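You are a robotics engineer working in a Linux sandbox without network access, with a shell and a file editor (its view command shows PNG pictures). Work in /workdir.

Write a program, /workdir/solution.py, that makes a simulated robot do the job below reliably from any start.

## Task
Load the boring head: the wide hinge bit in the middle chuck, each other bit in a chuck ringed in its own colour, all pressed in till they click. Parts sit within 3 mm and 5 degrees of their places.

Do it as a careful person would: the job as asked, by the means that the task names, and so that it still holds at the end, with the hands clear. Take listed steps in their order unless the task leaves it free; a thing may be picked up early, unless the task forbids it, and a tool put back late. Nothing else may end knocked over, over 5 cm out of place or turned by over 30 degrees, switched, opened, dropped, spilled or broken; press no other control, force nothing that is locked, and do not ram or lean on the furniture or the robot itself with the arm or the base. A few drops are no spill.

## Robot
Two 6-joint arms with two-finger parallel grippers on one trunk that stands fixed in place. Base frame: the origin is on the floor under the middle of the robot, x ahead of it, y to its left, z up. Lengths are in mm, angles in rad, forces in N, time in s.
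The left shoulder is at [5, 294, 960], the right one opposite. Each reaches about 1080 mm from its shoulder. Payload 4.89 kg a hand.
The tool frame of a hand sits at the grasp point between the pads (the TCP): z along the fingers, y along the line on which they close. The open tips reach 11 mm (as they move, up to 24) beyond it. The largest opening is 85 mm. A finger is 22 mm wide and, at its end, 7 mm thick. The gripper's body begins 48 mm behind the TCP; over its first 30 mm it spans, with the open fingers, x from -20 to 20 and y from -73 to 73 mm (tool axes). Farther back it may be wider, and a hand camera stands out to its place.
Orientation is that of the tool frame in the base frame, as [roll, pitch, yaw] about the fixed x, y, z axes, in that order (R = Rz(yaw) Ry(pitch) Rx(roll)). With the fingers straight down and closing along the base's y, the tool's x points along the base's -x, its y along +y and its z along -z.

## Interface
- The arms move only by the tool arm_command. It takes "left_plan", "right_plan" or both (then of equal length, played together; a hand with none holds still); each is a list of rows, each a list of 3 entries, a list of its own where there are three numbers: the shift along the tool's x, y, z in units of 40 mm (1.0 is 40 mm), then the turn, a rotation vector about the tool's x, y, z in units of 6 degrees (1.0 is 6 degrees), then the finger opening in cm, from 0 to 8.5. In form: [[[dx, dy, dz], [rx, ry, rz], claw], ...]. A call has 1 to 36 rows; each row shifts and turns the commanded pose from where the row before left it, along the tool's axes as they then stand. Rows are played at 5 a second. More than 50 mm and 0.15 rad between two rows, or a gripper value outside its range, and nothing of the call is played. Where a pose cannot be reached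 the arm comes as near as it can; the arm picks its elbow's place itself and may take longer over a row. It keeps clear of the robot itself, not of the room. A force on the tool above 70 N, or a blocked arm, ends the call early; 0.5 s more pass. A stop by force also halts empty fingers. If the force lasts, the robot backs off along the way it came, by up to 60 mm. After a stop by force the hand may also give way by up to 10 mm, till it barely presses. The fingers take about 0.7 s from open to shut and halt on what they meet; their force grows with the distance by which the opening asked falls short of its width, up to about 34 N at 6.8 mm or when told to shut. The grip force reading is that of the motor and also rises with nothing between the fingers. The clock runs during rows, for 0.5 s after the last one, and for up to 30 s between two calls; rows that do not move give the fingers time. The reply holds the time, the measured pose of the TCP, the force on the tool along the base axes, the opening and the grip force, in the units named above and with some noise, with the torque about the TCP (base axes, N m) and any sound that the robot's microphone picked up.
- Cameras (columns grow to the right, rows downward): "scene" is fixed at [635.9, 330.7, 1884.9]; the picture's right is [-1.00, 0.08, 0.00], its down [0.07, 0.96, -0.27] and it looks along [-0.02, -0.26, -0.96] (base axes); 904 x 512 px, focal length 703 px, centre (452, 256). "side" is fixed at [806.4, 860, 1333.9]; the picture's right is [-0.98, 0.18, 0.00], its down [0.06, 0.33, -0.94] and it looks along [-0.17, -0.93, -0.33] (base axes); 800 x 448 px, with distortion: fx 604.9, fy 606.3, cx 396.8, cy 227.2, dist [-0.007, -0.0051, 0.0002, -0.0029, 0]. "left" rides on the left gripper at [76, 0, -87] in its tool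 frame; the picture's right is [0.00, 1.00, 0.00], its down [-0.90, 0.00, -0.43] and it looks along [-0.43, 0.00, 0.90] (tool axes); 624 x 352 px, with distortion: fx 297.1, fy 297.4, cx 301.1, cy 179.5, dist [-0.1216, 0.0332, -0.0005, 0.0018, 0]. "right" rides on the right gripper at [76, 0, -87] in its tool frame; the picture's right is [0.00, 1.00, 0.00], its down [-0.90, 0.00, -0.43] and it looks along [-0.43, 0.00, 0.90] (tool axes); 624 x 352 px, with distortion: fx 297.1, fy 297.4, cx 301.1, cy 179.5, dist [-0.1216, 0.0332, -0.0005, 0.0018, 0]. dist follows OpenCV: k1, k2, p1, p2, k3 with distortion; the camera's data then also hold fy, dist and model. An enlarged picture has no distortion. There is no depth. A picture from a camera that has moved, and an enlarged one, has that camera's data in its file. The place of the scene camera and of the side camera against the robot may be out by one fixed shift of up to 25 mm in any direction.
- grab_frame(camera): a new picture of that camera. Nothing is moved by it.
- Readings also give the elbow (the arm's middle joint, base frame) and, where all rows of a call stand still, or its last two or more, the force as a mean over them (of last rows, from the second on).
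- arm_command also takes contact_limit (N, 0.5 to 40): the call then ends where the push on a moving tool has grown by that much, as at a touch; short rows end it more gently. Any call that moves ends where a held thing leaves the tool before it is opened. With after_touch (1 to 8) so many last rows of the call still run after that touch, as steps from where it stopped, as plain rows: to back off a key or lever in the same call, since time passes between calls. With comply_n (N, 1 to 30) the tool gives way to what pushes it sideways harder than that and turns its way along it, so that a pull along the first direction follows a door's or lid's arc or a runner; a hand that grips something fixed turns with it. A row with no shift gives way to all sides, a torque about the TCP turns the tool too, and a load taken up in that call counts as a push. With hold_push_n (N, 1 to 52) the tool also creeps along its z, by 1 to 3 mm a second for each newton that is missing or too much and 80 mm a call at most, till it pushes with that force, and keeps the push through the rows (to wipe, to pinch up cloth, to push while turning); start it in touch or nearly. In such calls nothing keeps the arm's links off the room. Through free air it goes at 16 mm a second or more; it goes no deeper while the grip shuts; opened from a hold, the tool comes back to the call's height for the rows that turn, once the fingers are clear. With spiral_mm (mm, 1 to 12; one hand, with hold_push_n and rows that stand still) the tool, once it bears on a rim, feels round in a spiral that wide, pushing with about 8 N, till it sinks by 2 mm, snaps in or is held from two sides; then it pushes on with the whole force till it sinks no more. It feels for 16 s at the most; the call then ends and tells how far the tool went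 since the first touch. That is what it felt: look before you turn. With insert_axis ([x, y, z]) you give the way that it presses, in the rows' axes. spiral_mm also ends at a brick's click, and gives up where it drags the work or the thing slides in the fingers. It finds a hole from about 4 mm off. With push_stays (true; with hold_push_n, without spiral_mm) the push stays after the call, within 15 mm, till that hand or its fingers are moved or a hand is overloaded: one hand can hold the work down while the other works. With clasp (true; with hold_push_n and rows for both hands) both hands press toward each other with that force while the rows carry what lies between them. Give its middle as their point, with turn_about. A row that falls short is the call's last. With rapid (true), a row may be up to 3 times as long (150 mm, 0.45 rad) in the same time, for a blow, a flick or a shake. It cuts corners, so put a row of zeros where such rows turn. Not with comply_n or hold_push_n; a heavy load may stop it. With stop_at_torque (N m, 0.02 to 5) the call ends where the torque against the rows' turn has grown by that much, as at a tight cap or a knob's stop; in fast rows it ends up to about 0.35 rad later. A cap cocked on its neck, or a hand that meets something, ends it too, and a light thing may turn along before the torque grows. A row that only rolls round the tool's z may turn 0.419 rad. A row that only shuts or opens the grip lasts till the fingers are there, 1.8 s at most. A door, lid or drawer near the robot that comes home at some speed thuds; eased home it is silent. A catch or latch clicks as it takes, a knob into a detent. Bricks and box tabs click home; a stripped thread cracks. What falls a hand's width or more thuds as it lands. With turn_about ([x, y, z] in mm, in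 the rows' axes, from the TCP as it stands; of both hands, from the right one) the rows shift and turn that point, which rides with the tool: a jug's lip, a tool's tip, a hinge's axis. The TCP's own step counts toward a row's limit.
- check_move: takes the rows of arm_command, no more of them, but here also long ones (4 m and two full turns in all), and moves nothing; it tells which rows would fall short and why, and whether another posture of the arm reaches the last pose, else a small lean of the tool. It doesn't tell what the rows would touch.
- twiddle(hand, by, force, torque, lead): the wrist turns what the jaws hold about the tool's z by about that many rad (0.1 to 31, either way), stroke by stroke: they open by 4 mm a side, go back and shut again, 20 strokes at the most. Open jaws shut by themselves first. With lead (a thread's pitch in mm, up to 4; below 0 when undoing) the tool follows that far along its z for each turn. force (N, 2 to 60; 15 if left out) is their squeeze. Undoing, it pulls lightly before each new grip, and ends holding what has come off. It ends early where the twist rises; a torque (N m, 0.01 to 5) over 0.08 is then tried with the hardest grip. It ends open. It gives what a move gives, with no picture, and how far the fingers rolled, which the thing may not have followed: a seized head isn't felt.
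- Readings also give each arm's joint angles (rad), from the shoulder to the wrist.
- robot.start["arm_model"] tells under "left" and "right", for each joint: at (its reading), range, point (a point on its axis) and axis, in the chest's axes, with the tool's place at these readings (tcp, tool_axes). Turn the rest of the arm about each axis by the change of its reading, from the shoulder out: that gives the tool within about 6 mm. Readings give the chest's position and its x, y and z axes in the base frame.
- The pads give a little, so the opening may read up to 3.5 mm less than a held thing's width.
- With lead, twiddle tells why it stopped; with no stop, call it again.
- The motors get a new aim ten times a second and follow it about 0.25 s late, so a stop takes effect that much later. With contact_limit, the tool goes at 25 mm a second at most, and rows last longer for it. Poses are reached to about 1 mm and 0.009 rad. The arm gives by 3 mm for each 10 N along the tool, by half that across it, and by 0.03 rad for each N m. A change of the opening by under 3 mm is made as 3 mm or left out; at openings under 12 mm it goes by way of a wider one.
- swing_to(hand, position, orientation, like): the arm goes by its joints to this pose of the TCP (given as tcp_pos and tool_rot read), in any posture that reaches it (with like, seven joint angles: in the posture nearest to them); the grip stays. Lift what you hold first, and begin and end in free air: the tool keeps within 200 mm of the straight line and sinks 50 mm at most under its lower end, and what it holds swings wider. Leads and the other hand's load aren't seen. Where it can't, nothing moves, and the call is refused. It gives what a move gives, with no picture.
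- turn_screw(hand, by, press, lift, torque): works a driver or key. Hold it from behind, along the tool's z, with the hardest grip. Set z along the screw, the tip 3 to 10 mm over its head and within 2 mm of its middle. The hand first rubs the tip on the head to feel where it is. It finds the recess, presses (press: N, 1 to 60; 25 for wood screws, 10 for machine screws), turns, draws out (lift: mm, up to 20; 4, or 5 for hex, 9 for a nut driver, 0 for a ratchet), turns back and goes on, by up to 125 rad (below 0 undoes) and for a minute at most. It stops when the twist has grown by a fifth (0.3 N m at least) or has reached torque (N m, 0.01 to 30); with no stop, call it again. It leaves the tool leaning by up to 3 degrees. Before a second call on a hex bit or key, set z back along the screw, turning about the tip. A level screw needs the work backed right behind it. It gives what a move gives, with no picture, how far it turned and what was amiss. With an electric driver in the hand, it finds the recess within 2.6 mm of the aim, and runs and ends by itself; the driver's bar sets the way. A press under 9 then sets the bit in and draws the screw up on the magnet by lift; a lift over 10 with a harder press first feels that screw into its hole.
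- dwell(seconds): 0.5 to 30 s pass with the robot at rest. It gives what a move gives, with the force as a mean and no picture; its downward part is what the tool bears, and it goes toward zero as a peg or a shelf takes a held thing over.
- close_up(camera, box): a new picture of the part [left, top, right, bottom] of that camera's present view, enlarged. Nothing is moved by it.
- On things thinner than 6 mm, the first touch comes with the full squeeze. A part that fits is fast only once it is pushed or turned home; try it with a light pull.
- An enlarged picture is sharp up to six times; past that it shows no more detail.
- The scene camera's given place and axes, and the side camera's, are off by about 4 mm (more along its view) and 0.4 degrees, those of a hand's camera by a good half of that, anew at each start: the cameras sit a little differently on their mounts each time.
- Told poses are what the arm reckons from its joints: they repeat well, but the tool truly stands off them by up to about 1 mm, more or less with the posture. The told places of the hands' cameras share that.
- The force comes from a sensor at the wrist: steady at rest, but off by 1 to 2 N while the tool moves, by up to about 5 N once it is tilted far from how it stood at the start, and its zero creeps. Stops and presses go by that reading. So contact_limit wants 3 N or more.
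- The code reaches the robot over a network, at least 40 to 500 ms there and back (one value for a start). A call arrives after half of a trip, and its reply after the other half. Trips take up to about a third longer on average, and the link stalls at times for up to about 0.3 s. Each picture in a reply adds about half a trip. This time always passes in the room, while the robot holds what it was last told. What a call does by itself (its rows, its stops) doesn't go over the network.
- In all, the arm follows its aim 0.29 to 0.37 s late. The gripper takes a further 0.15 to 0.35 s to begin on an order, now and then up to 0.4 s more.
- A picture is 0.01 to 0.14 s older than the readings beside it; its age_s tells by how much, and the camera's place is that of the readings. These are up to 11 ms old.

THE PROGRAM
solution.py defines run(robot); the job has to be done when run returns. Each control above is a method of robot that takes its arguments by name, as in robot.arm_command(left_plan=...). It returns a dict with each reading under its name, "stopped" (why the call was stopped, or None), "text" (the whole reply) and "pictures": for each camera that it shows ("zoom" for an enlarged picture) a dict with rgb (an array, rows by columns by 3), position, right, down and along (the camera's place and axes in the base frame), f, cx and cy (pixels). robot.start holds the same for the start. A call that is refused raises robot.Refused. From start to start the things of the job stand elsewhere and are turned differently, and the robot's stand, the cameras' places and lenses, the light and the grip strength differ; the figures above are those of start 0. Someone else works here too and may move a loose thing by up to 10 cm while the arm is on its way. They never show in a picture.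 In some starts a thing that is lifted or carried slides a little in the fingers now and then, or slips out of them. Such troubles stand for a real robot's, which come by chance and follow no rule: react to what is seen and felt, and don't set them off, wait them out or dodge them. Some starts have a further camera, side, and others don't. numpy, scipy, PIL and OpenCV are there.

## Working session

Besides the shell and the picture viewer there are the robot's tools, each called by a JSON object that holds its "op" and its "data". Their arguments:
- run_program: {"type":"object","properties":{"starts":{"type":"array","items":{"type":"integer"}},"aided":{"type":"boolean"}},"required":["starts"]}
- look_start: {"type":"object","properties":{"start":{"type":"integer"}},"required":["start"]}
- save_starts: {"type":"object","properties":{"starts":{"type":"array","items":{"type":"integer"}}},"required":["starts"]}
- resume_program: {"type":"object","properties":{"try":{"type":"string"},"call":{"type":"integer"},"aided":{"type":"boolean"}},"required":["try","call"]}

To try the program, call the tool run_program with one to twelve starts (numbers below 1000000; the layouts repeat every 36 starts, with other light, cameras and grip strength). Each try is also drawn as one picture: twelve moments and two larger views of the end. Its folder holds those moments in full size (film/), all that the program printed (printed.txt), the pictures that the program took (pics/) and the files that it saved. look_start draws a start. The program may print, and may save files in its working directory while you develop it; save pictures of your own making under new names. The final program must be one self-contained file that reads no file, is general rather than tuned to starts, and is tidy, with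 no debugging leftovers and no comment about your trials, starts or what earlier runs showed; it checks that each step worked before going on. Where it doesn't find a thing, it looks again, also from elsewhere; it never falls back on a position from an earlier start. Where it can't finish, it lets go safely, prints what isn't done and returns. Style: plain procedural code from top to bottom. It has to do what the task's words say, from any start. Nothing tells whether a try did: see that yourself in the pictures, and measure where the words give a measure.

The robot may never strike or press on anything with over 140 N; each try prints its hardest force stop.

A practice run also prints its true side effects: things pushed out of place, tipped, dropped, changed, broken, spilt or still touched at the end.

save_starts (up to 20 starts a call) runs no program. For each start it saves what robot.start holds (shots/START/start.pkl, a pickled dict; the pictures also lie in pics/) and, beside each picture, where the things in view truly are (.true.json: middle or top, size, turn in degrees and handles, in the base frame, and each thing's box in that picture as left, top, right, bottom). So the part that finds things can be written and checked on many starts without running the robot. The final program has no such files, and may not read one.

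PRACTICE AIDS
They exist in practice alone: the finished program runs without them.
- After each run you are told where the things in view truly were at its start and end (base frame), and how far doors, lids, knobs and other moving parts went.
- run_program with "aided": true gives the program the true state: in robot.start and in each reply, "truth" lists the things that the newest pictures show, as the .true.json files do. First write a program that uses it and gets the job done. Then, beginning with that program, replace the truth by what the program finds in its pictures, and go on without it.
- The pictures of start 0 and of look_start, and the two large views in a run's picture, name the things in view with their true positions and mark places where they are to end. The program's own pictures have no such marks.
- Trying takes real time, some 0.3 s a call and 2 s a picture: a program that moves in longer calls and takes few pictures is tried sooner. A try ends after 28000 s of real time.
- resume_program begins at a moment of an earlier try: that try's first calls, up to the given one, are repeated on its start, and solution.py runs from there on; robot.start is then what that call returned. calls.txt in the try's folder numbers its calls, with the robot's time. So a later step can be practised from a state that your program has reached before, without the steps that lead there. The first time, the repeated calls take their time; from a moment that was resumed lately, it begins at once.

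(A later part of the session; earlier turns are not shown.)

{"op": "run_program", "data": {"starts": [424,425,426,427,428,429,430,431,432,433,434,435]}}

```text
start 424: the program ran to its end; ended at 422 s after 205 calls; force stops 0; side effects: none; picture: runs/062_start424/film.png
truly, at the start (base frame, mm): red dowel bit middle [800.0, 31.0, 949.0], turned -43.0 degrees; black dowel bit middle [706.0, -70.0, 949.0], turned -43.0 degrees; red dowel bit middle [769.0, -3.0, 949.0], turned -43.0 degrees; hinge bit middle [938.0, 48.0, 912.0], turned -58.0 degrees; red dowel bit middle [675.0, -104.0, 949.0], turned -43.0 degrees; black dowel bit middle [831.0, 64.0, 949.0], turned -43.0 degrees; red dowel bit middle [737.0, -37.0, 949.0], turned -43.0 degrees; bit block middle [769.0, -3.0, 915.0], turned -133.0 degrees
truly, at the end (base frame, mm): red dowel bit middle [752.0, -181.0, 1007.0], turned -37.0 degrees; black dowel bit middle [865.0, -68.0, 1007.0], turned -31.0 degrees; red dowel bit middle [798.0, -136.0, 1007.0], turned -53.0 degrees; hinge bit middle [820.0, -113.0, 1006.0], turned -71.0 degrees; red dowel bit middle [888.0, -45.0, 1007.0], turned -50.0 degrees; black dowel bit middle [775.0, -158.0, 1007.0], turned -56.0 degrees; red dowel bit middle [843.0, -90.0, 1007.0], turned -29.0 degrees
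All the bits have clicked in.

start 425: the program ran to its end; ended at 404 s after 201 calls; force stops 0; side effects: none; picture: runs/062_start425/film.png
truly, at the start (base frame, mm): red dowel bit middle [811.0, 70.0, 949.0], turned -58.0 degrees; black dowel bit middle [694.0, -3.0, 949.0], turned -58.0 degrees; red dowel bit middle [772.0, 46.0, 949.0], turned -58.0 degrees; hinge bit middle [807.0, 128.0, 912.0], turned 77.0 degrees; red dowel bit middle [655.0, -27.0, 949.0], turned -58.0 degrees; black dowel bit middle [850.0, 94.0, 949.0], turned -58.0 degrees; red dowel bit middle [733.0, 22.0, 949.0], turned -58.0 degrees; bit block middle [772.0, 46.0, 915.0], turned -148.0 degrees; bench dog middle [826.0, -300.0, 898.0], turned -45.0 degrees
truly, at the end (base frame, mm): red dowel bit middle [717.0, -145.0, 1007.0], turned -50.0 degrees; black dowel bit middle [830.0, -32.0, 1007.0], turned -36.0 degrees; red dowel bit middle [762.0, -100.0, 1007.0], turned -65.0 degrees; hinge bit middle [785.0, -77.0, 1006.0], turned -145.0 degrees; red dowel bit middle [852.0, -10.0, 1007.0], turned -49.0 degrees; black dowel bit middle [739.0, -123.0, 1007.0], turned -62.0 degrees; red dowel bit middle [807.0, -55.0, 1007.0], turned -45.0 degrees
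All the bits have clicked in.

start 426: the program ran to its end; ended at 413 s after 206 calls; force stops 0; side effects: none; picture: runs/062_start426/film.png
truly, at the start (base frame, mm): red dowel bit middle [836.0, 183.0, 949.0], turned -48.0 degrees; black dowel bit middle [734.0, 91.0, 949.0], turned -48.0 degrees; red dowel bit middle [802.0, 152.0, 949.0], turned -48.0 degrees; hinge bit middle [910.0, 305.0, 912.0], turned 140.0 degrees; red dowel bit middle [700.0, 60.0, 949.0], turned -48.0 degrees; black dowel bit middle [870.0, 214.0, 949.0], turned -48.0 degrees; red dowel bit middle [768.0, 122.0, 949.0], turned -48.0 degrees
truly, at the end (base frame, mm): red dowel bit middle [752.0, -40.0, 1007.0], turned -7.0 degrees; black dowel bit middle [865.0, 74.0, 1007.0], turned -11.0 degrees; red dowel bit middle [798.0, 6.0, 1007.0], turned -58.0 degrees; hinge bit middle [820.0, 28.0, 1006.0], turned -142.0 degrees; red dowel bit middle [888.0, 96.0, 1007.0], turned -41.0 degrees; black dowel bit middle [775.0, -17.0, 1007.0], turned 34.0 degrees; red dowel bit middle [843.0, 51.0, 1007.0], turned -11.0 degrees
All the bits have clicked in.

start 427: the program ran to its end; ended at 440 s after 207 calls; force stops 0; side effects: none; picture: runs/062_start427/film.png
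truly, at the start (base frame, mm): red dowel bit middle [720.0, 175.0, 949.0], turned -48.0 degrees; black dowel bit middle [618.0, 82.0, 949.0], turned -48.0 degrees; red dowel bit middle [686.0, 144.0, 949.0], turned -48.0 degrees; hinge bit middle [792.0, 142.0, 912.0], turned -87.0 degrees; red dowel bit middle [584.0, 51.0, 949.0], turned -48.0 degrees; black dowel bit middle [754.0, 206.0, 949.0], turned -48.0 degrees; red dowel bit middle [652.0, 113.0, 949.0], turned -48.0 degrees; bench dog middle [826.0, -159.0, 898.0], turned -45.0 degrees; bit block middle [686.0, 144.0, 915.0], turned -138.0 degrees
truly, at the end (base frame, mm): red dowel bit middle [717.0, -4.0, 1007.0], turned -7.0 degrees; black dowel bit middle [830.0, 109.0, 1007.0], turned 5.0 degrees; red dowel bit middle [762.0, 41.0, 1007.0], turned -51.0 degrees; hinge bit middle [785.0, 64.0, 1006.0], turned -156.0 degrees; red dowel bit middle [853.0, 132.0, 1007.0], turned -35.0 degrees; black dowel bit middle [739.0, 18.0, 1007.0], turned 52.0 degrees; red dowel bit middle [807.0, 87.0, 1007.0], turned 0.0 degrees
All the bits have clicked in.

start 428: the program ran to its end; ended at 395 s after 201 calls; force stops 0; side effects: none; picture: runs/062_start428/film.png
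truly, at the start (base frame, mm): red dowel bit middle [739.0, 166.0, 949.0], turned -40.0 degrees; black dowel bit middle [649.0, 61.0, 949.0], turned -40.0 degrees; red dowel bit middle [709.0, 131.0, 949.0], turned -40.0 degrees; hinge bit middle [823.0, 328.0, 912.0], turned 177.0 degrees; red dowel bit middle [619.0, 26.0, 949.0], turned -40.0 degrees; black dowel bit middle [769.0, 201.0, 949.0], turned -40.0 degrees; red dowel bit middle [679.0, 96.0, 949.0], turned -40.0 degrees; bit block middle [709.0, 131.0, 915.0], turned -130.0 degrees
truly, at the end (base frame, mm): red dowel bit middle [717.0, -4.0, 1007.0], turned 1.0 degrees; black dowel bit middle [830.0, 109.0, 1007.0], turned 10.0 degrees; red dowel bit middle [762.0, 41.0, 1007.0], turned -43.0 degrees; hinge bit middle [785.0, 64.0, 1006.0], turned -147.0 degrees; red dowel bit middle [852.0, 132.0, 1007.0], turned -28.0 degrees; black dowel bit middle [740.0, 19.0, 1007.0], turned 47.0 degrees; red dowel bit middle [808.0, 87.0, 1007.0], turned 5.0 degrees
All the bits have clicked in.

start 429: the program ran to its end; ended at 463 s after 212 calls; force stops 0; side effects: none; picture: runs/062_start429/film.png
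truly, at the start (base frame, mm): red dowel bit middle [797.0, 30.0, 949.0], turned -50.0 degrees; black dowel bit middle [691.0, -59.0, 949.0], turned -50.0 degrees; red dowel bit middle [761.0, 1.0, 949.0], turned -50.0 degrees; hinge bit middle [889.0, 38.0, 912.0], turned -138.0 degrees; red dowel bit middle [656.0, -88.0, 949.0], turned -50.0 degrees; black dowel bit middle [832.0, 60.0, 949.0], turned -50.0 degrees; red dowel bit middle [726.0, -29.0, 949.0], turned -50.0 degrees
truly, at the end (base frame, mm): red dowel bit middle [681.0, -181.0, 1007.0], turned -37.0 degrees; black dowel bit middle [795.0, -68.0, 1007.0], turned -29.0 degrees; red dowel bit middle [727.0, -136.0, 1007.0], turned -55.0 degrees; hinge bit middle [749.0, -113.0, 1006.0], turned -59.0 degrees; red dowel bit middle [817.0, -45.0, 1007.0], turned -50.0 degrees; black dowel bit middle [704.0, -158.0, 1007.0], turned -54.0 degrees; red dowel bit middle [772.0, -90.0, 1007.0], turned -33.0 degrees
Trouble: the bit is not in the fingers
All the bits have clicked in.

start 430: the program ran to its end; ended at 423 s after 205 calls; force stops 0; side effects: none; picture: runs/062_start430/film.png
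truly, at the start (base frame, mm): red dowel bit middle [781.0, 230.0, 949.0], turned -43.0 degrees; black dowel bit middle [687.0, 129.0, 949.0], turned -43.0 degrees; red dowel bit middle [750.0, 197.0, 949.0], turned -43.0 degrees; hinge bit middle [877.0, 183.0, 914.0], turned 17.0 degrees; red dowel bit middle [656.0, 96.0, 949.0], turned -43.0 degrees; black dowel bit middle [812.0, 264.0, 949.0], turned -43.0 degrees; red dowel bit middle [718.0, 163.0, 949.0], turned -43.0 degrees
truly, at the end (base frame, mm): red dowel bit middle [717.0, -4.0, 1007.0], turned -7.0 degrees; black dowel bit middle [830.0, 109.0, 1007.0], turned 7.0 degrees; red dowel bit middle [762.0, 41.0, 1007.0], turned -57.0 degrees; hinge bit middle [785.0, 64.0, 1006.0], turned -133.0 degrees; red dowel bit middle [853.0, 132.0, 1007.0], turned -36.0 degrees; black dowel bit middle [739.0, 19.0, 1007.0], turned 45.0 degrees; red dowel bit middle [807.0, 87.0, 1007.0], turned 0.0 degrees
All the bits have clicked in.

start 431: the program ran to its end; ended at 465 s after 221 calls; force stops 0; side effects: none; picture: runs/062_start431/film.png
truly, at the start (base frame, mm): red dowel bit middle [649.0, 118.0, 949.0], turned -44.0 degrees; black dowel bit middle [552.0, 19.0, 949.0], turned -44.0 degrees; red dowel bit middle [617.0, 85.0, 949.0], turned -44.0 degrees; hinge bit middle [715.0, 64.0, 912.0], turned 47.0 degrees; red dowel bit middle [520.0, -14.0, 949.0], turned -44.0 degrees; black dowel bit middle [681.0, 151.0, 949.0], turned -44.0 degrees; red dowel bit middle [585.0, 52.0, 949.0], turned -44.0 degrees; bit block middle [617.0, 85.0, 915.0], turned -134.0 degrees; bench dog middle [720.0, -265.0, 898.0], turned -45.0 degrees; yellow parts tray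 middle [778.0, -113.0, 917.0], turned 45.0 degrees
truly, at the end (base frame, mm): red dowel bit middle [611.0, -110.0, 1007.0], turned -68.0 degrees; black dowel bit middle [724.0, 3.0, 1007.0], turned -38.0 degrees; red dowel bit middle [656.0, -65.0, 1007.0], turned -51.0 degrees; hinge bit middle [679.0, -42.0, 1006.0], turned -151.0 degrees; red dowel bit middle [747.0, 25.0, 1007.0], turned -46.0 degrees; black dowel bit middle [633.0, -88.0, 1007.0], turned -47.0 degrees; red dowel bit middle [702.0, -20.0, 1007.0], turned -35.0 degrees
Trouble: the bit is not in the fingers
All the bits have clicked in.

start 432: the program ran to its end; ended at 429 s after 201 calls; force stops 0; side effects: none; picture: runs/062_start432/film.png
truly, at the start (base frame, mm): red dowel bit middle [831.0, 120.0, 949.0], turned -39.0 degrees; black dowel bit middle [745.0, 12.0, 949.0], turned -39.0 degrees; red dowel bit middle [802.0, 84.0, 949.0], turned -39.0 degrees; hinge bit middle [911.0, 268.0, 912.0], turned 102.0 degrees; red dowel bit middle [716.0, -24.0, 949.0], turned -39.0 degrees; black dowel bit middle [859.0, 156.0, 949.0], turned -39.0 degrees; red dowel bit middle [773.0, 48.0, 949.0], turned -39.0 degrees
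truly, at the end (base frame, mm): red dowel bit middle [788.0, -75.0, 1007.0], turned -5.0 degrees; black dowel bit middle [901.0, 38.0, 1007.0], turned -5.0 degrees; red dowel bit middle [833.0, -30.0, 1007.0], turned -43.0 degrees; hinge bit middle [855.0, -7.0, 1006.0], turned 148.0 degrees; red dowel bit middle [923.0, 61.0, 1007.0], turned -30.0 degrees; black dowel bit middle [810.0, -52.0, 1007.0], turned 34.0 degrees; red dowel bit middle [878.0, 16.0, 1007.0], turned -5.0 degrees
All the bits have clicked in.

start 433: the program ran to its end; ended at 401 s after 189 calls; force stops 0; side effects: none; picture: runs/062_start433/film.png
truly, at the start (base frame, mm): red dowel bit middle [711.0, 97.0, 949.0], turned -43.0 degrees; black dowel bit middle [617.0, -4.0, 949.0], turned -43.0 degrees; red dowel bit middle [680.0, 63.0, 949.0], turned -43.0 degrees; hinge bit middle [838.0, 87.0, 915.0], turned -52.0 degrees; red dowel bit middle [586.0, -37.0, 949.0], turned -43.0 degrees; black dowel bit middle [743.0, 131.0, 949.0], turned -43.0 degrees; red dowel bit middle [649.0, 30.0, 949.0], turned -43.0 degrees; bench dog middle [790.0, -265.0, 898.0], turned -45.0 degrees; bit block middle [680.0, 63.0, 915.0], turned -133.0 degrees; bench dog middle [858.0, -197.0, 898.0], turned -45.0 degrees; yellow parts tray middle [849.0, -113.0, 917.0], turned 45.0 degrees
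truly, at the end (base frame, mm): red dowel bit middle [682.0, -110.0, 1007.0], turned -36.0 degrees; black dowel bit middle [795.0, 3.0, 1007.0], turned -29.0 degrees; red dowel bit middle [727.0, -65.0, 1007.0], turned -56.0 degrees; hinge bit middle [749.0, -43.0, 1006.0], turned -142.0 degrees; red dowel bit middle [817.0, 26.0, 1007.0], turned -48.0 degrees; black dowel bit middle [704.0, -88.0, 1007.0], turned -53.0 degrees; red dowel bit middle [772.0, -20.0, 1007.0], turned -33.0 degrees
All the bits have clicked in.

start 434: the program ran to its end; ended at 400 s after 198 calls; force stops 0; side effects: none; picture: runs/062_start434/film.png
truly, at the start (base frame, mm): red dowel bit middle [691.0, 67.0, 949.0], turned -45.0 degrees; black dowel bit middle [594.0, -31.0, 949.0], turned -45.0 degrees; red dowel bit middle [659.0, 34.0, 949.0], turned -45.0 degrees; hinge bit middle [856.0, 154.0, 912.0], turned -95.0 degrees; red dowel bit middle [562.0, -64.0, 949.0], turned -45.0 degrees; black dowel bit middle [723.0, 100.0, 949.0], turned -45.0 degrees; red dowel bit middle [626.0, 2.0, 949.0], turned -45.0 degrees; bit block middle [659.0, 34.0, 915.0], turned -135.0 degrees
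truly, at the end (base frame, mm): red dowel bit middle [682.0, -110.0, 1007.0], turned -36.0 degrees; black dowel bit middle [795.0, 3.0, 1007.0], turned -33.0 degrees; red dowel bit middle [727.0, -65.0, 1007.0], turned -54.0 degrees; hinge bit middle [749.0, -43.0, 1006.0], turned 179.0 degrees; red dowel bit middle [817.0, 26.0, 1007.0], turned -49.0 degrees; black dowel bit middle [704.0, -88.0, 1007.0], turned -54.0 degrees; red dowel bit middle [772.0, -20.0, 1007.0], turned -37.0 degrees
All the bits have clicked in.

start 435: the program ran to its end; ended at 431 s after 203 calls; force stops 0; side effects: none; picture: runs/062_start435/film.png
truly, at the start (base frame, mm): red dowel bit middle [711.0, 113.0, 949.0], turned -43.0 degrees; black dowel bit middle [616.0, 12.0, 949.0], turned -43.0 degrees; red dowel bit middle [679.0, 79.0, 949.0], turned -43.0 degrees; hinge bit middle [816.0, 211.0, 912.0], turned 174.0 degrees; red dowel bit middle [585.0, -22.0, 949.0], turned -43.0 degrees; black dowel bit middle [742.0, 147.0, 949.0], turned -43.0 degrees; red dowel bit middle [648.0, 46.0, 949.0], turned -43.0 degrees; bench dog middle [720.0, -265.0, 898.0], turned -45.0 degrees; bench dog middle [788.0, -197.0, 898.0], turned -45.0 degrees; yellow parts tray middle [778.0, -113.0, 917.0], turned 45.0 degrees; bit block middle [679.0, 79.0, 915.0], turned -133.0 degrees
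truly, at the end (base frame, mm): red dowel bit middle [611.0, -110.0, 1007.0], turned -35.0 degrees; black dowel bit middle [724.0, 3.0, 1007.0], turned -33.0 degrees; red dowel bit middle [656.0, -65.0, 1007.0], turned -52.0 degrees; hinge bit middle [679.0, -42.0, 1006.0], turned -144.0 degrees; red dowel bit middle [747.0, 26.0, 1007.0], turned -43.0 degrees; black dowel bit middle [633.0, -88.0, 1007.0], turned -58.0 degrees; red dowel bit middle [701.0, -20.0, 1007.0], turned -35.0 degrees
All the bits have clicked in.
```

View /workdir/runs/062_start431/film.png

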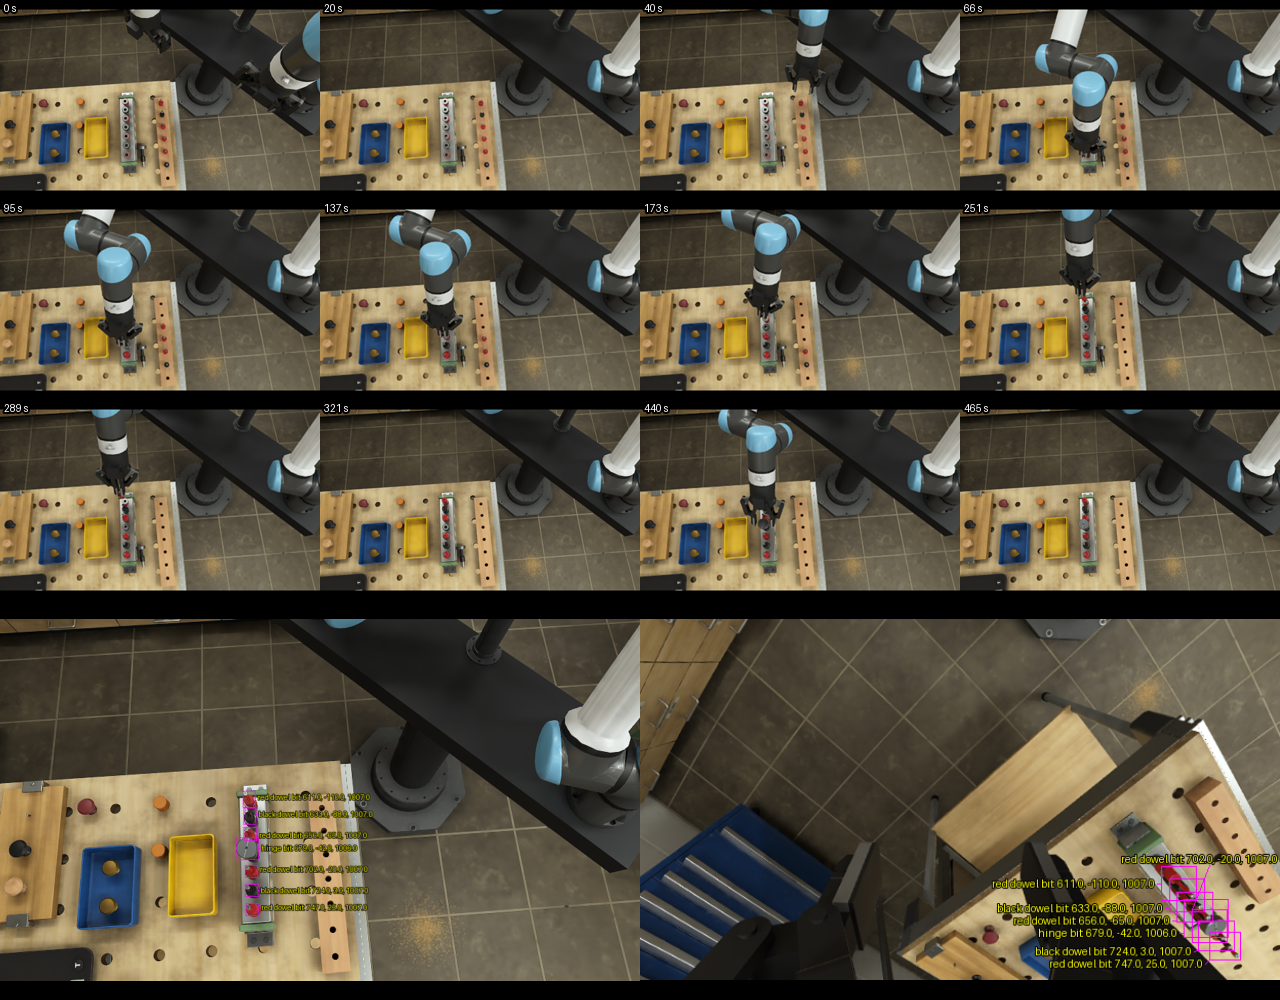

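```bash
cd /workdir; sed -n 462,885p solution.py
```

```text
# ---------------------------------------------------------------- pictures

def project(pic, points):
    """Pixel places of points; those behind the camera land far outside the picture."""
    d = np.asarray(points, float) - pic["position"]
    depth = np.maximum(d @ pic["along"], 1e-3)
    x, y = np.clip(d @ pic["right"] / depth, -1.6, 1.6), np.clip(d @ pic["down"] / depth, -1.6, 1.6)
    if "dist" in pic:
        k1, k2, p1, p2, k3 = pic["dist"]
        r2 = x * x + y * y
        k = 1 + r2 * (k1 + r2 * (k2 + r2 * k3))
        x, y = (x * k + 2 * p1 * x * y + p2 * (r2 + 2 * x * x),
                y * k + 2 * p2 * x * y + p1 * (r2 + 2 * y * y))
    return np.stack([x * pic["f"] + pic["cx"] - 0.5, y * pic.get("fy", pic["f"]) + pic["cy"] - 0.5], -1)


def in_picture(pic, pixels, border=1):
    return ((pixels >= border) & (pixels < np.array(pic["rgb"].shape[1::-1]) - 1 - border)).all(-1)


def sample(image, pixels):
    pixels = np.asarray(pixels, np.float32)
    return cv2.remap(image, pixels[..., 0], pixels[..., 1], cv2.INTER_LINEAR, borderMode=cv2.BORDER_REPLICATE)


def pixels_per_mm(pic, point):
    return pic["f"] / np.linalg.norm(point - pic["position"])


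def grid(middle, half, z):
    """The points of a level square at 1 mm steps; the first index runs along x."""
    steps = np.arange(-half, half + 1.0)
    return np.stack(np.broadcast_arrays(middle[0] + steps[:, None], middle[1] + steps[None, :], z), -1)


def top_view(pic, points):
    """The picture's colours at the points of a grid, and which of these it shows."""
    middle = points[len(points) // 2, len(points) // 2]
    image = cv2.GaussianBlur(pic["rgb"], (0, 0), max(0.3, 0.4 * pixels_per_mm(pic, middle)))
    pixels = project(pic, points)
    return sample(image, pixels), in_picture(pic, pixels)


def disc(radius):
    steps = np.arange(-int(radius), int(radius) + 1)
    return (np.hypot(steps[:, None], steps[None, :]) <= radius).astype(np.uint8)


def disc_mean(image, radius):
    return cv2.filter2D(image.astype(np.float32), -1, disc(radius) / disc(radius).sum())


def shifted(image, offset):
    """The image read at this offset from each of its places."""
    matrix = np.float32([[1, 0, -offset[1]], [0, 1, -offset[0]]])
    return cv2.warpAffine(image, matrix, image.shape[::-1], flags=cv2.INTER_NEAREST)


def ring_values(image, radius):
    return np.array([shifted(image, radius * level(a)) for a in compass(12)])


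def white_gains(pic, head):
    """The gains of the three channels that make the top of the head's case grey."""
    points = row_of(*head, 200, 1.0)[:, None] + np.outer(np.arange(-18, 19), level(head[1] + np.pi / 2))
    colours = sample(pic["rgb"], project(pic, points - CHUCK_LENGTH * UP)).reshape(-1, 3) + 1
    lit = colours[colours[:, 1] >= np.percentile(colours[:, 1], 40)]
    return np.median(lit[:, 1:2] / lit, 0)


def redness(rgb):
    return (rgb[..., 0] - rgb[..., 1:].max(-1)) / (rgb[..., 0] + 25)


def wood_level(rgb, shown):
    """The brightness of the bench's wood in the green channel."""
    wood = shown & (rgb[..., 0] > 1.12 * rgb[..., 2]) & (redness(rgb) < 0.25)
    return float(np.percentile(rgb[..., 1][wood], 70)) if wood.sum() > 200 else 200.0


def dimness(rgb, wood):
    """1 on red or black paint and in holes, 0 on wood."""
    return ramp(rgb[..., 1] / wood, 0.58, 0.33).astype(np.float32)


def best_row(response, points, count, pitch):
    """Score, middle and heading of the row of evenly spaced peaks in a response over a grid."""
    response = cv2.GaussianBlur(cv2.dilate(response.astype(np.float32), disc(2)), (0, 0), 1.2)
    best = (-np.inf, None, None)
    for heading in np.radians(np.arange(-90, 90, 1.0)):
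        total = sum(shifted(response, p) for p in row_of(np.zeros(3), heading, count, pitch)) / count
        place = np.unravel_index(total.argmax(), total.shape)
        if total[place] > best[0]:
            best = (float(total[place]), points[place], heading)
    return best


def bore_response(pic, points):
    """Over a grid on the chucks' tops: how like a dark bore in a bright face."""
    rgb, shown = top_view(pic, points)
    light = np.log(rgb.max(-1) + 12)
    return ramp(np.sort(ring_values(disc_mean(light, 1), 7.5), 0)[1] - disc_mean(light, 3), 0, 0.7) * shown


def search_head(pic, middle, half, bench):
    points = grid(middle, half, bench + CHUCK_HEIGHT)
    return best_row(bore_response(pic, points), points, CHUCKS, CHUCK_PITCH)


def slot_responses(pic, points):
    """Over a grid: how like the underside of an upright dowel bit's collar, how like an empty hole, and how red."""
    rgb, shown = top_view(pic, points)
    wood = wood_level(rgb, shown)
    collar = [top_view(pic, points + rise * UP)[0] for rise in (2, 10, 18)]
    bit = np.mean([ring_values(dimness(layer, wood), 6.7).mean(0) for layer in collar], 0)
    bit = bit - 1.2 * np.maximum(ring_values(dimness(rgb, wood), 14).mean(0) - 0.15, 0)
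    red = disc_mean(np.mean([redness(layer) for layer in collar], 0), 7)
    light = np.log(rgb[..., 1] + 12)
    hole = (np.sort(ring_values(light, 8.5), 0)[2] - disc_mean(light, 3)) / 0.7
    return np.clip(bit, 0, 1) * shown, np.clip(hole, 0, 1) * shown, red


def search_rack(pic, middle, half, bench):
    """The rack's row of slots, each with a standing bit or an empty hole: score, rack, and the kind in each slot."""
    points = grid(middle, half, bench + RACK_HEIGHT)
    bit, hole, red = slot_responses(pic, points)
    score, middle, heading = best_row(np.maximum(bit, hole), points, SLOTS, SLOT_PITCH)
    # Holes in the bench may carry the row on: the rack is the stretch of it with the same wood round each slot.
    slots = row_of(middle, heading, SLOTS + 4, SLOT_PITCH)
    bit, hole, red = ([(image * (length(points - slot) < 5)).max() for slot in slots] for image in (bit, hole, red))
    rounds = sample(pic["rgb"], project(pic, slots[:, None] + 19 * level(compass(36))))
    tints = np.array([np.median(redness(rgb[rgb[:, 1] >= np.median(rgb[:, 1])])) for rgb in rounds])
    alike = ramp(np.abs(tints - np.median(tints[2:-2])), 0.055, 0.015)
    first = np.convolve(np.maximum(bit, hole) * (1 + alike), np.ones(SLOTS), "valid").argmax()
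    kinds = [None if full < 0.5 else "red" if tint > 0.25 else "black" for full, tint in zip(bit, red)]
    return score, (slots[first + SLOTS // 2], heading), kinds[first:first + SLOTS]


def hidden_from(eye, points, solids):
    """Which points of a grid these solids hide from this eye."""
    hidden, z = np.zeros(points.shape[:2], np.uint8), points[0, 0, 2]
    for middle, axes, half, is_round in solids:
        rim = level(compass(8)) if is_round else np.sign(level(compass(4) + np.pi / 4))
        corners = middle + (np.vstack([rim + UP, rim - UP]) * half) @ axes.T
        if z < corners[:, 2].max() < eye[2] - 10:
            shadow = eye + (corners - eye) * ((eye[2] - z) / (eye[2] - np.maximum(corners[:, 2:], z)))
            cv2.fillConvexPoly(hidden, cv2.convexHull(np.round(shadow - points[0, 0])[:, 1::-1].astype(np.int32)), 1)
    return hidden > 0


def search_lying(pic, kind, points, solids, count, lean=0):
    """The likeliest places of a bit that lies on this grid, flat or leaning, as (score, bit)."""
    model = lying_bit(kind, np.zeros(3), 0.0, 0.0, lean)
    # Each part: stations along the bit, what it is made of, offsets across it, and its weight.
    parts = [((5, 14), "shank", (0,), 0.75), ((25, 30, 35), "paint", (-4, 4), 1.0), ((46, 53, 60), "paint", (0,), 1.5),
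             ((72,), "disc", (-12, -6, 0, 6, 12), 1.0) if kind == "hinge" else ((67, 72), "paint", (0,), 1.0)]
    probes = []
    for stations, stuff, offsets, weight in parts:
        layer = points + (model.foot[2] + np.mean(stations) * model.axis[2]) * UP
        rgb, shown = top_view(pic, layer)
        shown &= ~hidden_from(pic["position"], layer, solids)
        wood = wood_level(rgb, shown)
        dim, dark = dimness(rgb, wood), dimness(rgb, 0.7 * wood)
        warmth = (rgb[..., 0] - rgb[..., 2]) / (rgb.max(-1) + 25)
        plain, grey = ramp(warmth, -0.35, -0.2), ramp(warmth, 0.22, 0.1)
        red = ramp(redness(rgb), 0.25, 0.45)
        likeness = {"paint": red if kind == "red" else dark * (1 - red), "shank": grey * (1 - dark),
                    "disc": np.maximum(dim, grey)}[stuff]
        inside = disc_mean(np.where(shown, likeness * plain, 0.5), 2)
        outside = disc_mean(np.where(shown, plain * (1 - np.maximum(dark, grey * (0.3 + 0.7 * dim))), 0.7), 2)
        for along in stations:
            probes += [(inside, along, across, weight) for across in offsets]
            probes += [(outside, along, side * (radius_at(kind, along) + 5), 0.75) for side in (-1, 1)]
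        if stuff != "paint":
            probes.append((outside, -6 if stuff == "shank" else 91, 0, 1.0))
    total = sum(probe[3] for probe in probes)
    found = []
    for heading in compass(60):
        ahead, left = level(heading) * model.axis[0], level(heading + np.pi / 2)
        score = sum(weight / total * shifted(image, (along - 40) * ahead + across * left)
                    for image, along, across, weight in probes)
        place = np.unravel_index(score.argmax(), score.shape)
        found.append((float(score[place]), lying_bit(kind, points[place], heading, points[place][2], lean)))
    best = []
    for score, bit in sorted(found, key=lambda entry: -entry[0]):
        if all(length(bit.foot - other.foot) > 25 for _, other in best):
            best.append((score, bit))
    return best[:count]


def search_standing(pic, kind, points, solids):
    """The likeliest place of a dowel bit that stands on its foot on this grid, as (score, bit)."""
    bit, _, red = slot_responses(pic, points + SHANK * UP)
    score = bit * ((red > 0.25) == (kind == "red")) * ~hidden_from(pic["position"], points + 30 * UP, solids)
    place = np.unravel_index(score.argmax(), score.shape)
    return float(score[place]), make_bit(kind, points[place], UP)


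def bare_bench(pic, points, head, solids):
    """Over a grid on the bench: the biggest patch as warm in colour as the wood round the head, or paler in glare."""
    rgb, shown = top_view(pic, points)
    shown &= ~hidden_from(pic["position"], points, solids) & (redness(rgb) < 0.2)
    light, warmth = rgb[..., 1], disc_mean(rgb[..., 0] - rgb[..., 2], 2)
    wood = shown & (length((points - head[0])[..., :2]) < 150) & (warmth > 0.1 * (light + 40))
    if wood.sum() < 500:
        return np.zeros(shown.shape, np.uint8)
    light, warmth = light / np.median(light[wood]), warmth / np.median(warmth[wood])
    bare = shown & (light > 0.65) & (warmth * np.maximum(light, 1) ** 3 > 0.7) & (warmth < 1.5 * light)
    patches, _ = ndimage.label(ndimage.binary_opening(bare, disc(5)))
    return np.uint8(patches == 1 + np.bincount(patches.ravel(), minlength=2)[1:].argmax())


def bench_outline(pic, head, solids):
    """The corners of the bench's top, as far as it is seen round the head."""
    points = grid(head[0], 400, head[0][2] - CHUCK_HEIGHT)
    seen = np.vstack([points[bare_bench(pic, points, head, solids) > 0], circles(head[0][None], 120)[0]])
    return cv2.convexHull(np.float32(seen[:, :2]))


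def free_places(pic, bit, head, solids):
    """Places for a bit to lie on bare bench, well inside its edges; a few for each heading."""
    bench = head[0][2] - CHUCK_HEIGHT
    points = grid((head[0] + bit.foot) / 2, 300, bench)
    patch = bare_bench(pic, points, head, solids)
    if not patch.any():
        return []
    top = cv2.fillConvexPoly(np.zeros_like(patch), cv2.convexHull(cv2.findNonZero(patch)), 1)
    room, inland = (np.float32(ndimage.distance_transform_edt(area)) for area in (patch, top))
    far = length(points - bit.foot) / 25 + np.maximum(length(points[..., :2]) - 820, 0) / 12
    places = []
    for heading in compass(18):
        ahead, left = level(heading), level(heading + np.pi / 2)
        least = np.min([shifted(room, along * ahead + across * left) for along, across in
                        ((-40, 0), (-25, 0), (-10, -10), (-10, 10), (10, 0), (32, 0), (32, -20), (32, 20))], 0)
        exposed = sum(np.maximum(80 - shifted(inland, along * ahead), 0) for along in (-32, 32)) / 10
        score = np.where(least > 9, np.minimum(least, 20) - far - exposed, -np.inf)
        for _ in range(2):
            place = np.unravel_index(score.argmax(), score.shape)
            if score[place] > -np.inf:
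                places.append(lying_bit(bit.kind, points[place], heading, bench))
            score[length(points - points[place]) < 60] = -np.inf
    return places


# ---------------------------------------------------------------- fitting outlines to edges

def bit_outline(kind, foot, axis, eye):
    """Points and tangents of the outline that a bit shows to this eye."""
    profile = SHAPE[kind]
    sight = eye - foot
    toward = unit(sight - (sight @ axis) * axis)
    aside = np.cross(axis, toward)
    points, tangents = [], []
    for (start, radius), (end, _) in zip(profile, profile[1:]):
        if end - start > 1.9:
            lean = np.arccos(min(radius / max(sight @ toward, 1e-6), 1.0))
            for side in (-1, 1):
                along = np.arange(start + 1, end - 0.5, 1.0 if radius > 4 else 2.5)[:, None]
                points.append(foot + along * axis + radius * (np.cos(lean) * toward + side * np.sin(lean) * aside))
                tangents.append(np.broadcast_to(side * axis, points[-1].shape))
    steps = np.diff(profile, axis=0)
    for (along, radius), before, after in zip(profile[1:], steps, steps[1:]):
        angles = np.linspace(0, 2 * np.pi, int(6 * radius), endpoint=False)[:, None]
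        out = np.cos(angles) * toward + np.sin(angles) * aside
        rim = foot + along * axis + radius * out
        faces = [((eye - rim) * (step[0] * out - step[1] * axis)).sum(-1) > 0 for step in (before, after)]
        points.append(rim[faces[0] != faces[1]])
        tangents.append((np.cross(axis, out) * np.where(faces[0], -1, 1)[:, None])[faces[0] != faces[1]])
    points, tangents = np.concatenate(points), np.concatenate(tangents)
    rays = points[:, None] + unit(eye - points)[:, None] * np.arange(1.0, 70.0, 1.5)[:, None] - foot
    along = rays @ axis
    free = (np.linalg.norm(rays - along[..., None] * axis, axis=-1) > radius_at(kind, along) - 0.2).all(1)
    return points[free], tangents[free]


def circles(middles, radius):
    """Points and tangents of level circles."""
    angles = compass(24)
    return ((middles[:, None] + radius * level(angles)).reshape(-1, 3),
            np.tile(level(angles + np.pi / 2), (len(middles), 1)))


def edge_profiles(pic, points, tangents, motions):
    """For each outline point in view: the edges across it, and how far each motion moves it across."""
    pixels = project(pic, points)
    keep = in_picture(pic, pixels, 3)
    points, tangents, pixels, motions = points[keep], tangents[keep], pixels[keep], motions[:, keep]
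    if not keep.any():
        return np.zeros((0, len(EDGE_OFFSETS))), np.zeros((0, len(motions)))
    scale = pixels_per_mm(pic, points.mean(0))
    ahead = unit(project(pic, points + 0.1 * tangents) - pixels)
    across = ahead[:, ::-1] * (1, -1)
    moves = ((project(pic, points + 0.01 * motions) - pixels) * across).sum(-1).T * 100 / scale
    image = cv2.GaussianBlur(pic["rgb"], (0, 0), max(0.6, 0.15 * scale))
    line = pixels[:, None] + across[:, None] * (EDGE_OFFSETS * scale)[:, None]
    colours = sum(sample(image, line + ahead[:, None] * step * scale) for step in (-1.0, -0.5, 0.0, 0.5, 1.0)) / 5
    slopes = ndimage.gaussian_filter1d(colours, 0.2 / EDGE_STEP, axis=1, order=1) / EDGE_STEP
    peaks = length(slopes) == ndimage.maximum_filter1d(length(slopes), 5, axis=1)
    slope = length(slopes / np.sqrt(colours + 4)) * max(0.5, 1.75 / scale)
    return peaks * slope ** 2 / (slope ** 2 + 1.5 ** 2), moves


def fit_outline(pic, outline, origin, axes, twists, shrinking=0.5):
    """Move a pose so that its outline lies on the edges in a picture.

    outline(origin, axes) gives points and tangents. Each twist (shift, turn about the origin) is a
    way in which the pose may be off, and how far; blur may also shrink the outline all round.
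    Returns the pose and the share of the outline that found an edge.
    """
    rng = np.random.default_rng(0)
    twists = np.array(twists, float).reshape(-1, 6)
    count = len(twists) + 1
    done, share = np.zeros(count), 0.0
    for spread, widths in ((0.55, (1.6, 1.2, 0.9, 0.6)), (0.15, (0.7, 0.5, 0.35)), (0.05, (0.35, 0.25, 0.25, 0.25))):
        points, tangents = outline(origin, axes)
        motions = twists[:, None, :3] + np.cross(twists[:, None, 3:], points - origin)
        edges, moves = edge_profiles(pic, points, tangents, motions)
        if len(edges) < 40:
            return origin, axes, 0.0
        moves = np.c_[moves, np.full(len(moves), shrinking)]
        best, cover = np.zeros(count), np.eye(count) * spread ** 2
        for width in widths:
            taps = np.arange(-int(3 * width / EDGE_STEP), int(3 * width / EDGE_STEP) + 1)
            near = np.max([np.roll(edges, tap, 1) * np.exp(-0.5 * (tap * EDGE_STEP / width) ** 2) for tap in taps], 0)
            tries = np.vstack([best, rng.multivariate_normal(best, cover, 4000 if spread > 0.5 else 1000)])
            steps = np.round((tries @ moves.T + done[-1] * shrinking) / EDGE_STEP).astype(int)
            cells = np.clip(steps + len(EDGE_OFFSETS) // 2, 0, len(EDGE_OFFSETS) - 1)
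            shares = near[np.arange(len(near)), cells].mean(1)
            order = np.argsort(0.03 * ((tries + done) ** 2).sum(1) - shares)
            best, share = tries[order[0]], shares[order[0]]
            cover = 2 * np.cov(tries[order[:40]].T) + np.eye(count) * 1e-5
        done += best
        origin, axes = origin + best[:-1] @ twists[:, :3], turn(best[:-1] @ twists[:, 3:]) @ axes
    return origin, axes, float(share)


def shift(vector):
    return np.r_[vector, 0, 0, 0]


def swing(axis, degrees):
    return np.r_[0, 0, 0, np.radians(degrees) * axis]


def in_sight(points, eye, solids, margin=-0.5):
    rays = points[:, None] + unit(eye - points)[:, None] * np.arange(1.0, 130.0, 4.0)[:, None]
    return clearance(rays, 0, solids, 2.0) > margin


def fit_bit(pic, bit, twists, solids, pivot=40.0):
    """Fit a bit, turning it about a point this far along it. Returns the bit and the fit's share."""
    def outline(origin, way):
        points, tangents = bit_outline(bit.kind, origin - pivot * way, way, pic["position"])
        seen = in_sight(points, pic["position"], solids)
        return points[seen], tangents[seen]
    origin, axis, share = fit_outline(pic, outline, bit.foot + pivot * bit.axis, bit.axis, twists)
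    return make_bit(bit.kind, origin - pivot * axis, axis), share


def fit_loose(pic, bit, solids):
    """Fit a bit that stands upright at a known height, one that lies, or one that leans with its lower end set down."""
    if stands(bit):
        return fit_bit(pic, bit, [shift(6 * level(0.0)), shift(6 * level(np.pi / 2))], solids)
    pivot, play = (40 - 38 * np.sign(bit.axis[2]), 8) if abs(bit.axis[2]) > 0.27 else (40, 4)
    ahead, left = level(heading_of(bit.axis) + np.array([0, np.pi / 2]))
    twists = [shift(5 * ahead), shift(5 * left), shift((2.5 if bit.kind == "hinge" else 1.5) * UP),
              swing(np.cross(bit.axis, left), 6.5), swing(left, play)]
    guesses = [make_bit(bit.kind, bit.foot + along * ahead, bit.axis) for along in (0, -7, 7)]
    return max((fit_bit(pic, guess, twists, solids, pivot) for guess in guesses), key=lambda fit: fit[1])


def fit_head(pic, head, reach):
    """Fit the row of bores. Returns the head and the fit's share."""
    def outline(middle, way):
        return circles(row_of(middle, heading_of(way), CHUCKS, CHUCK_PITCH), BORE)
    twists = [shift(reach * way) for way in np.eye(3)] + [swing(UP, reach / 3)]
    middle, way, share = fit_outline(pic, outline, head[0], level(head[1]), twists)
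    return (middle, heading_of(way)), share


def fit_rack(pic, rack, filled):
    """Fit the row of slots, each with a standing bit or an empty hole. Returns the rack and the fit's share."""
    def outline(middle, way):
        parts = [bit_outline("red", slot - SHANK * UP, UP, pic["position"]) if full else circles(slot[None], BORE)
                 for slot, full in zip(row_of(middle, heading_of(way), SLOTS, SLOT_PITCH), filled)]
        points, tangents = (np.concatenate(part) for part in zip(*parts))
        return points[points[:, 2] > middle[2] - 0.1], tangents[points[:, 2] > middle[2] - 0.1]
    twists = [shift(4 * level(0.0)), shift(4 * level(np.pi / 2)), swing(UP, 2)]
    middle, way, share = fit_outline(pic, outline, rack[0], level(rack[1]), twists)
    return (middle, heading_of(way)), share


def fit_fingers(pic, pose, opening):
    """Fit the edges of the two pads. Returns where the picture puts the TCP, and the fit's share."""
    tip, points, tangents = tip_reach(opening), [], []
    for y in (-opening / 2, opening / 2):
        points += [(x, y, tip) for x in np.arange(-7, 7.5)] + [(-11, y, tip - back) for back in np.arange(5, 20)]
        points += [(8.4, y + np.sign(y) * out, tip) for out in np.arange(2, 7, 0.5)]
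        tangents += [(1, 0, 0)] * 15 + [(0, 0, 1)] * 15 + [(0, 1, 0)] * 10

    def outline(origin, axes):
        return origin + np.array(points) @ axes.T, np.array(tangents) @ axes.T
    position, _, share = fit_outline(pic, outline, *pose, [shift(5 * way) for way in np.eye(3)], shrinking=0)
    return position, share


def paint_at(pic, points):
    colours = sample(pic["rgb"], project(pic, points[None]))
    return "red" if np.mean(redness(colours) > 0.25) > 0.3 else "black"


def ring_paint(pic, chuck):
    """The colour of a chuck's ring, on the side that faces the camera."""
    facing = heading_of(pic["position"] - chuck) + np.radians(np.arange(-80, 81, 10.0))
    return paint_at(pic, np.vstack([chuck + 11.5 * level(facing) - depth * UP for depth in (3, 5, 7)]))


def bit_paint(pic, bit, solids):
    """The colour of a dowel bit, where nothing hides it."""
    points = bit.foot + np.outer(np.arange(24.0, 72.0), bit.axis)
    return paint_at(pic, np.vstack([points[-1], points[in_sight(points, pic["position"], solids, 1.5)]]))
```

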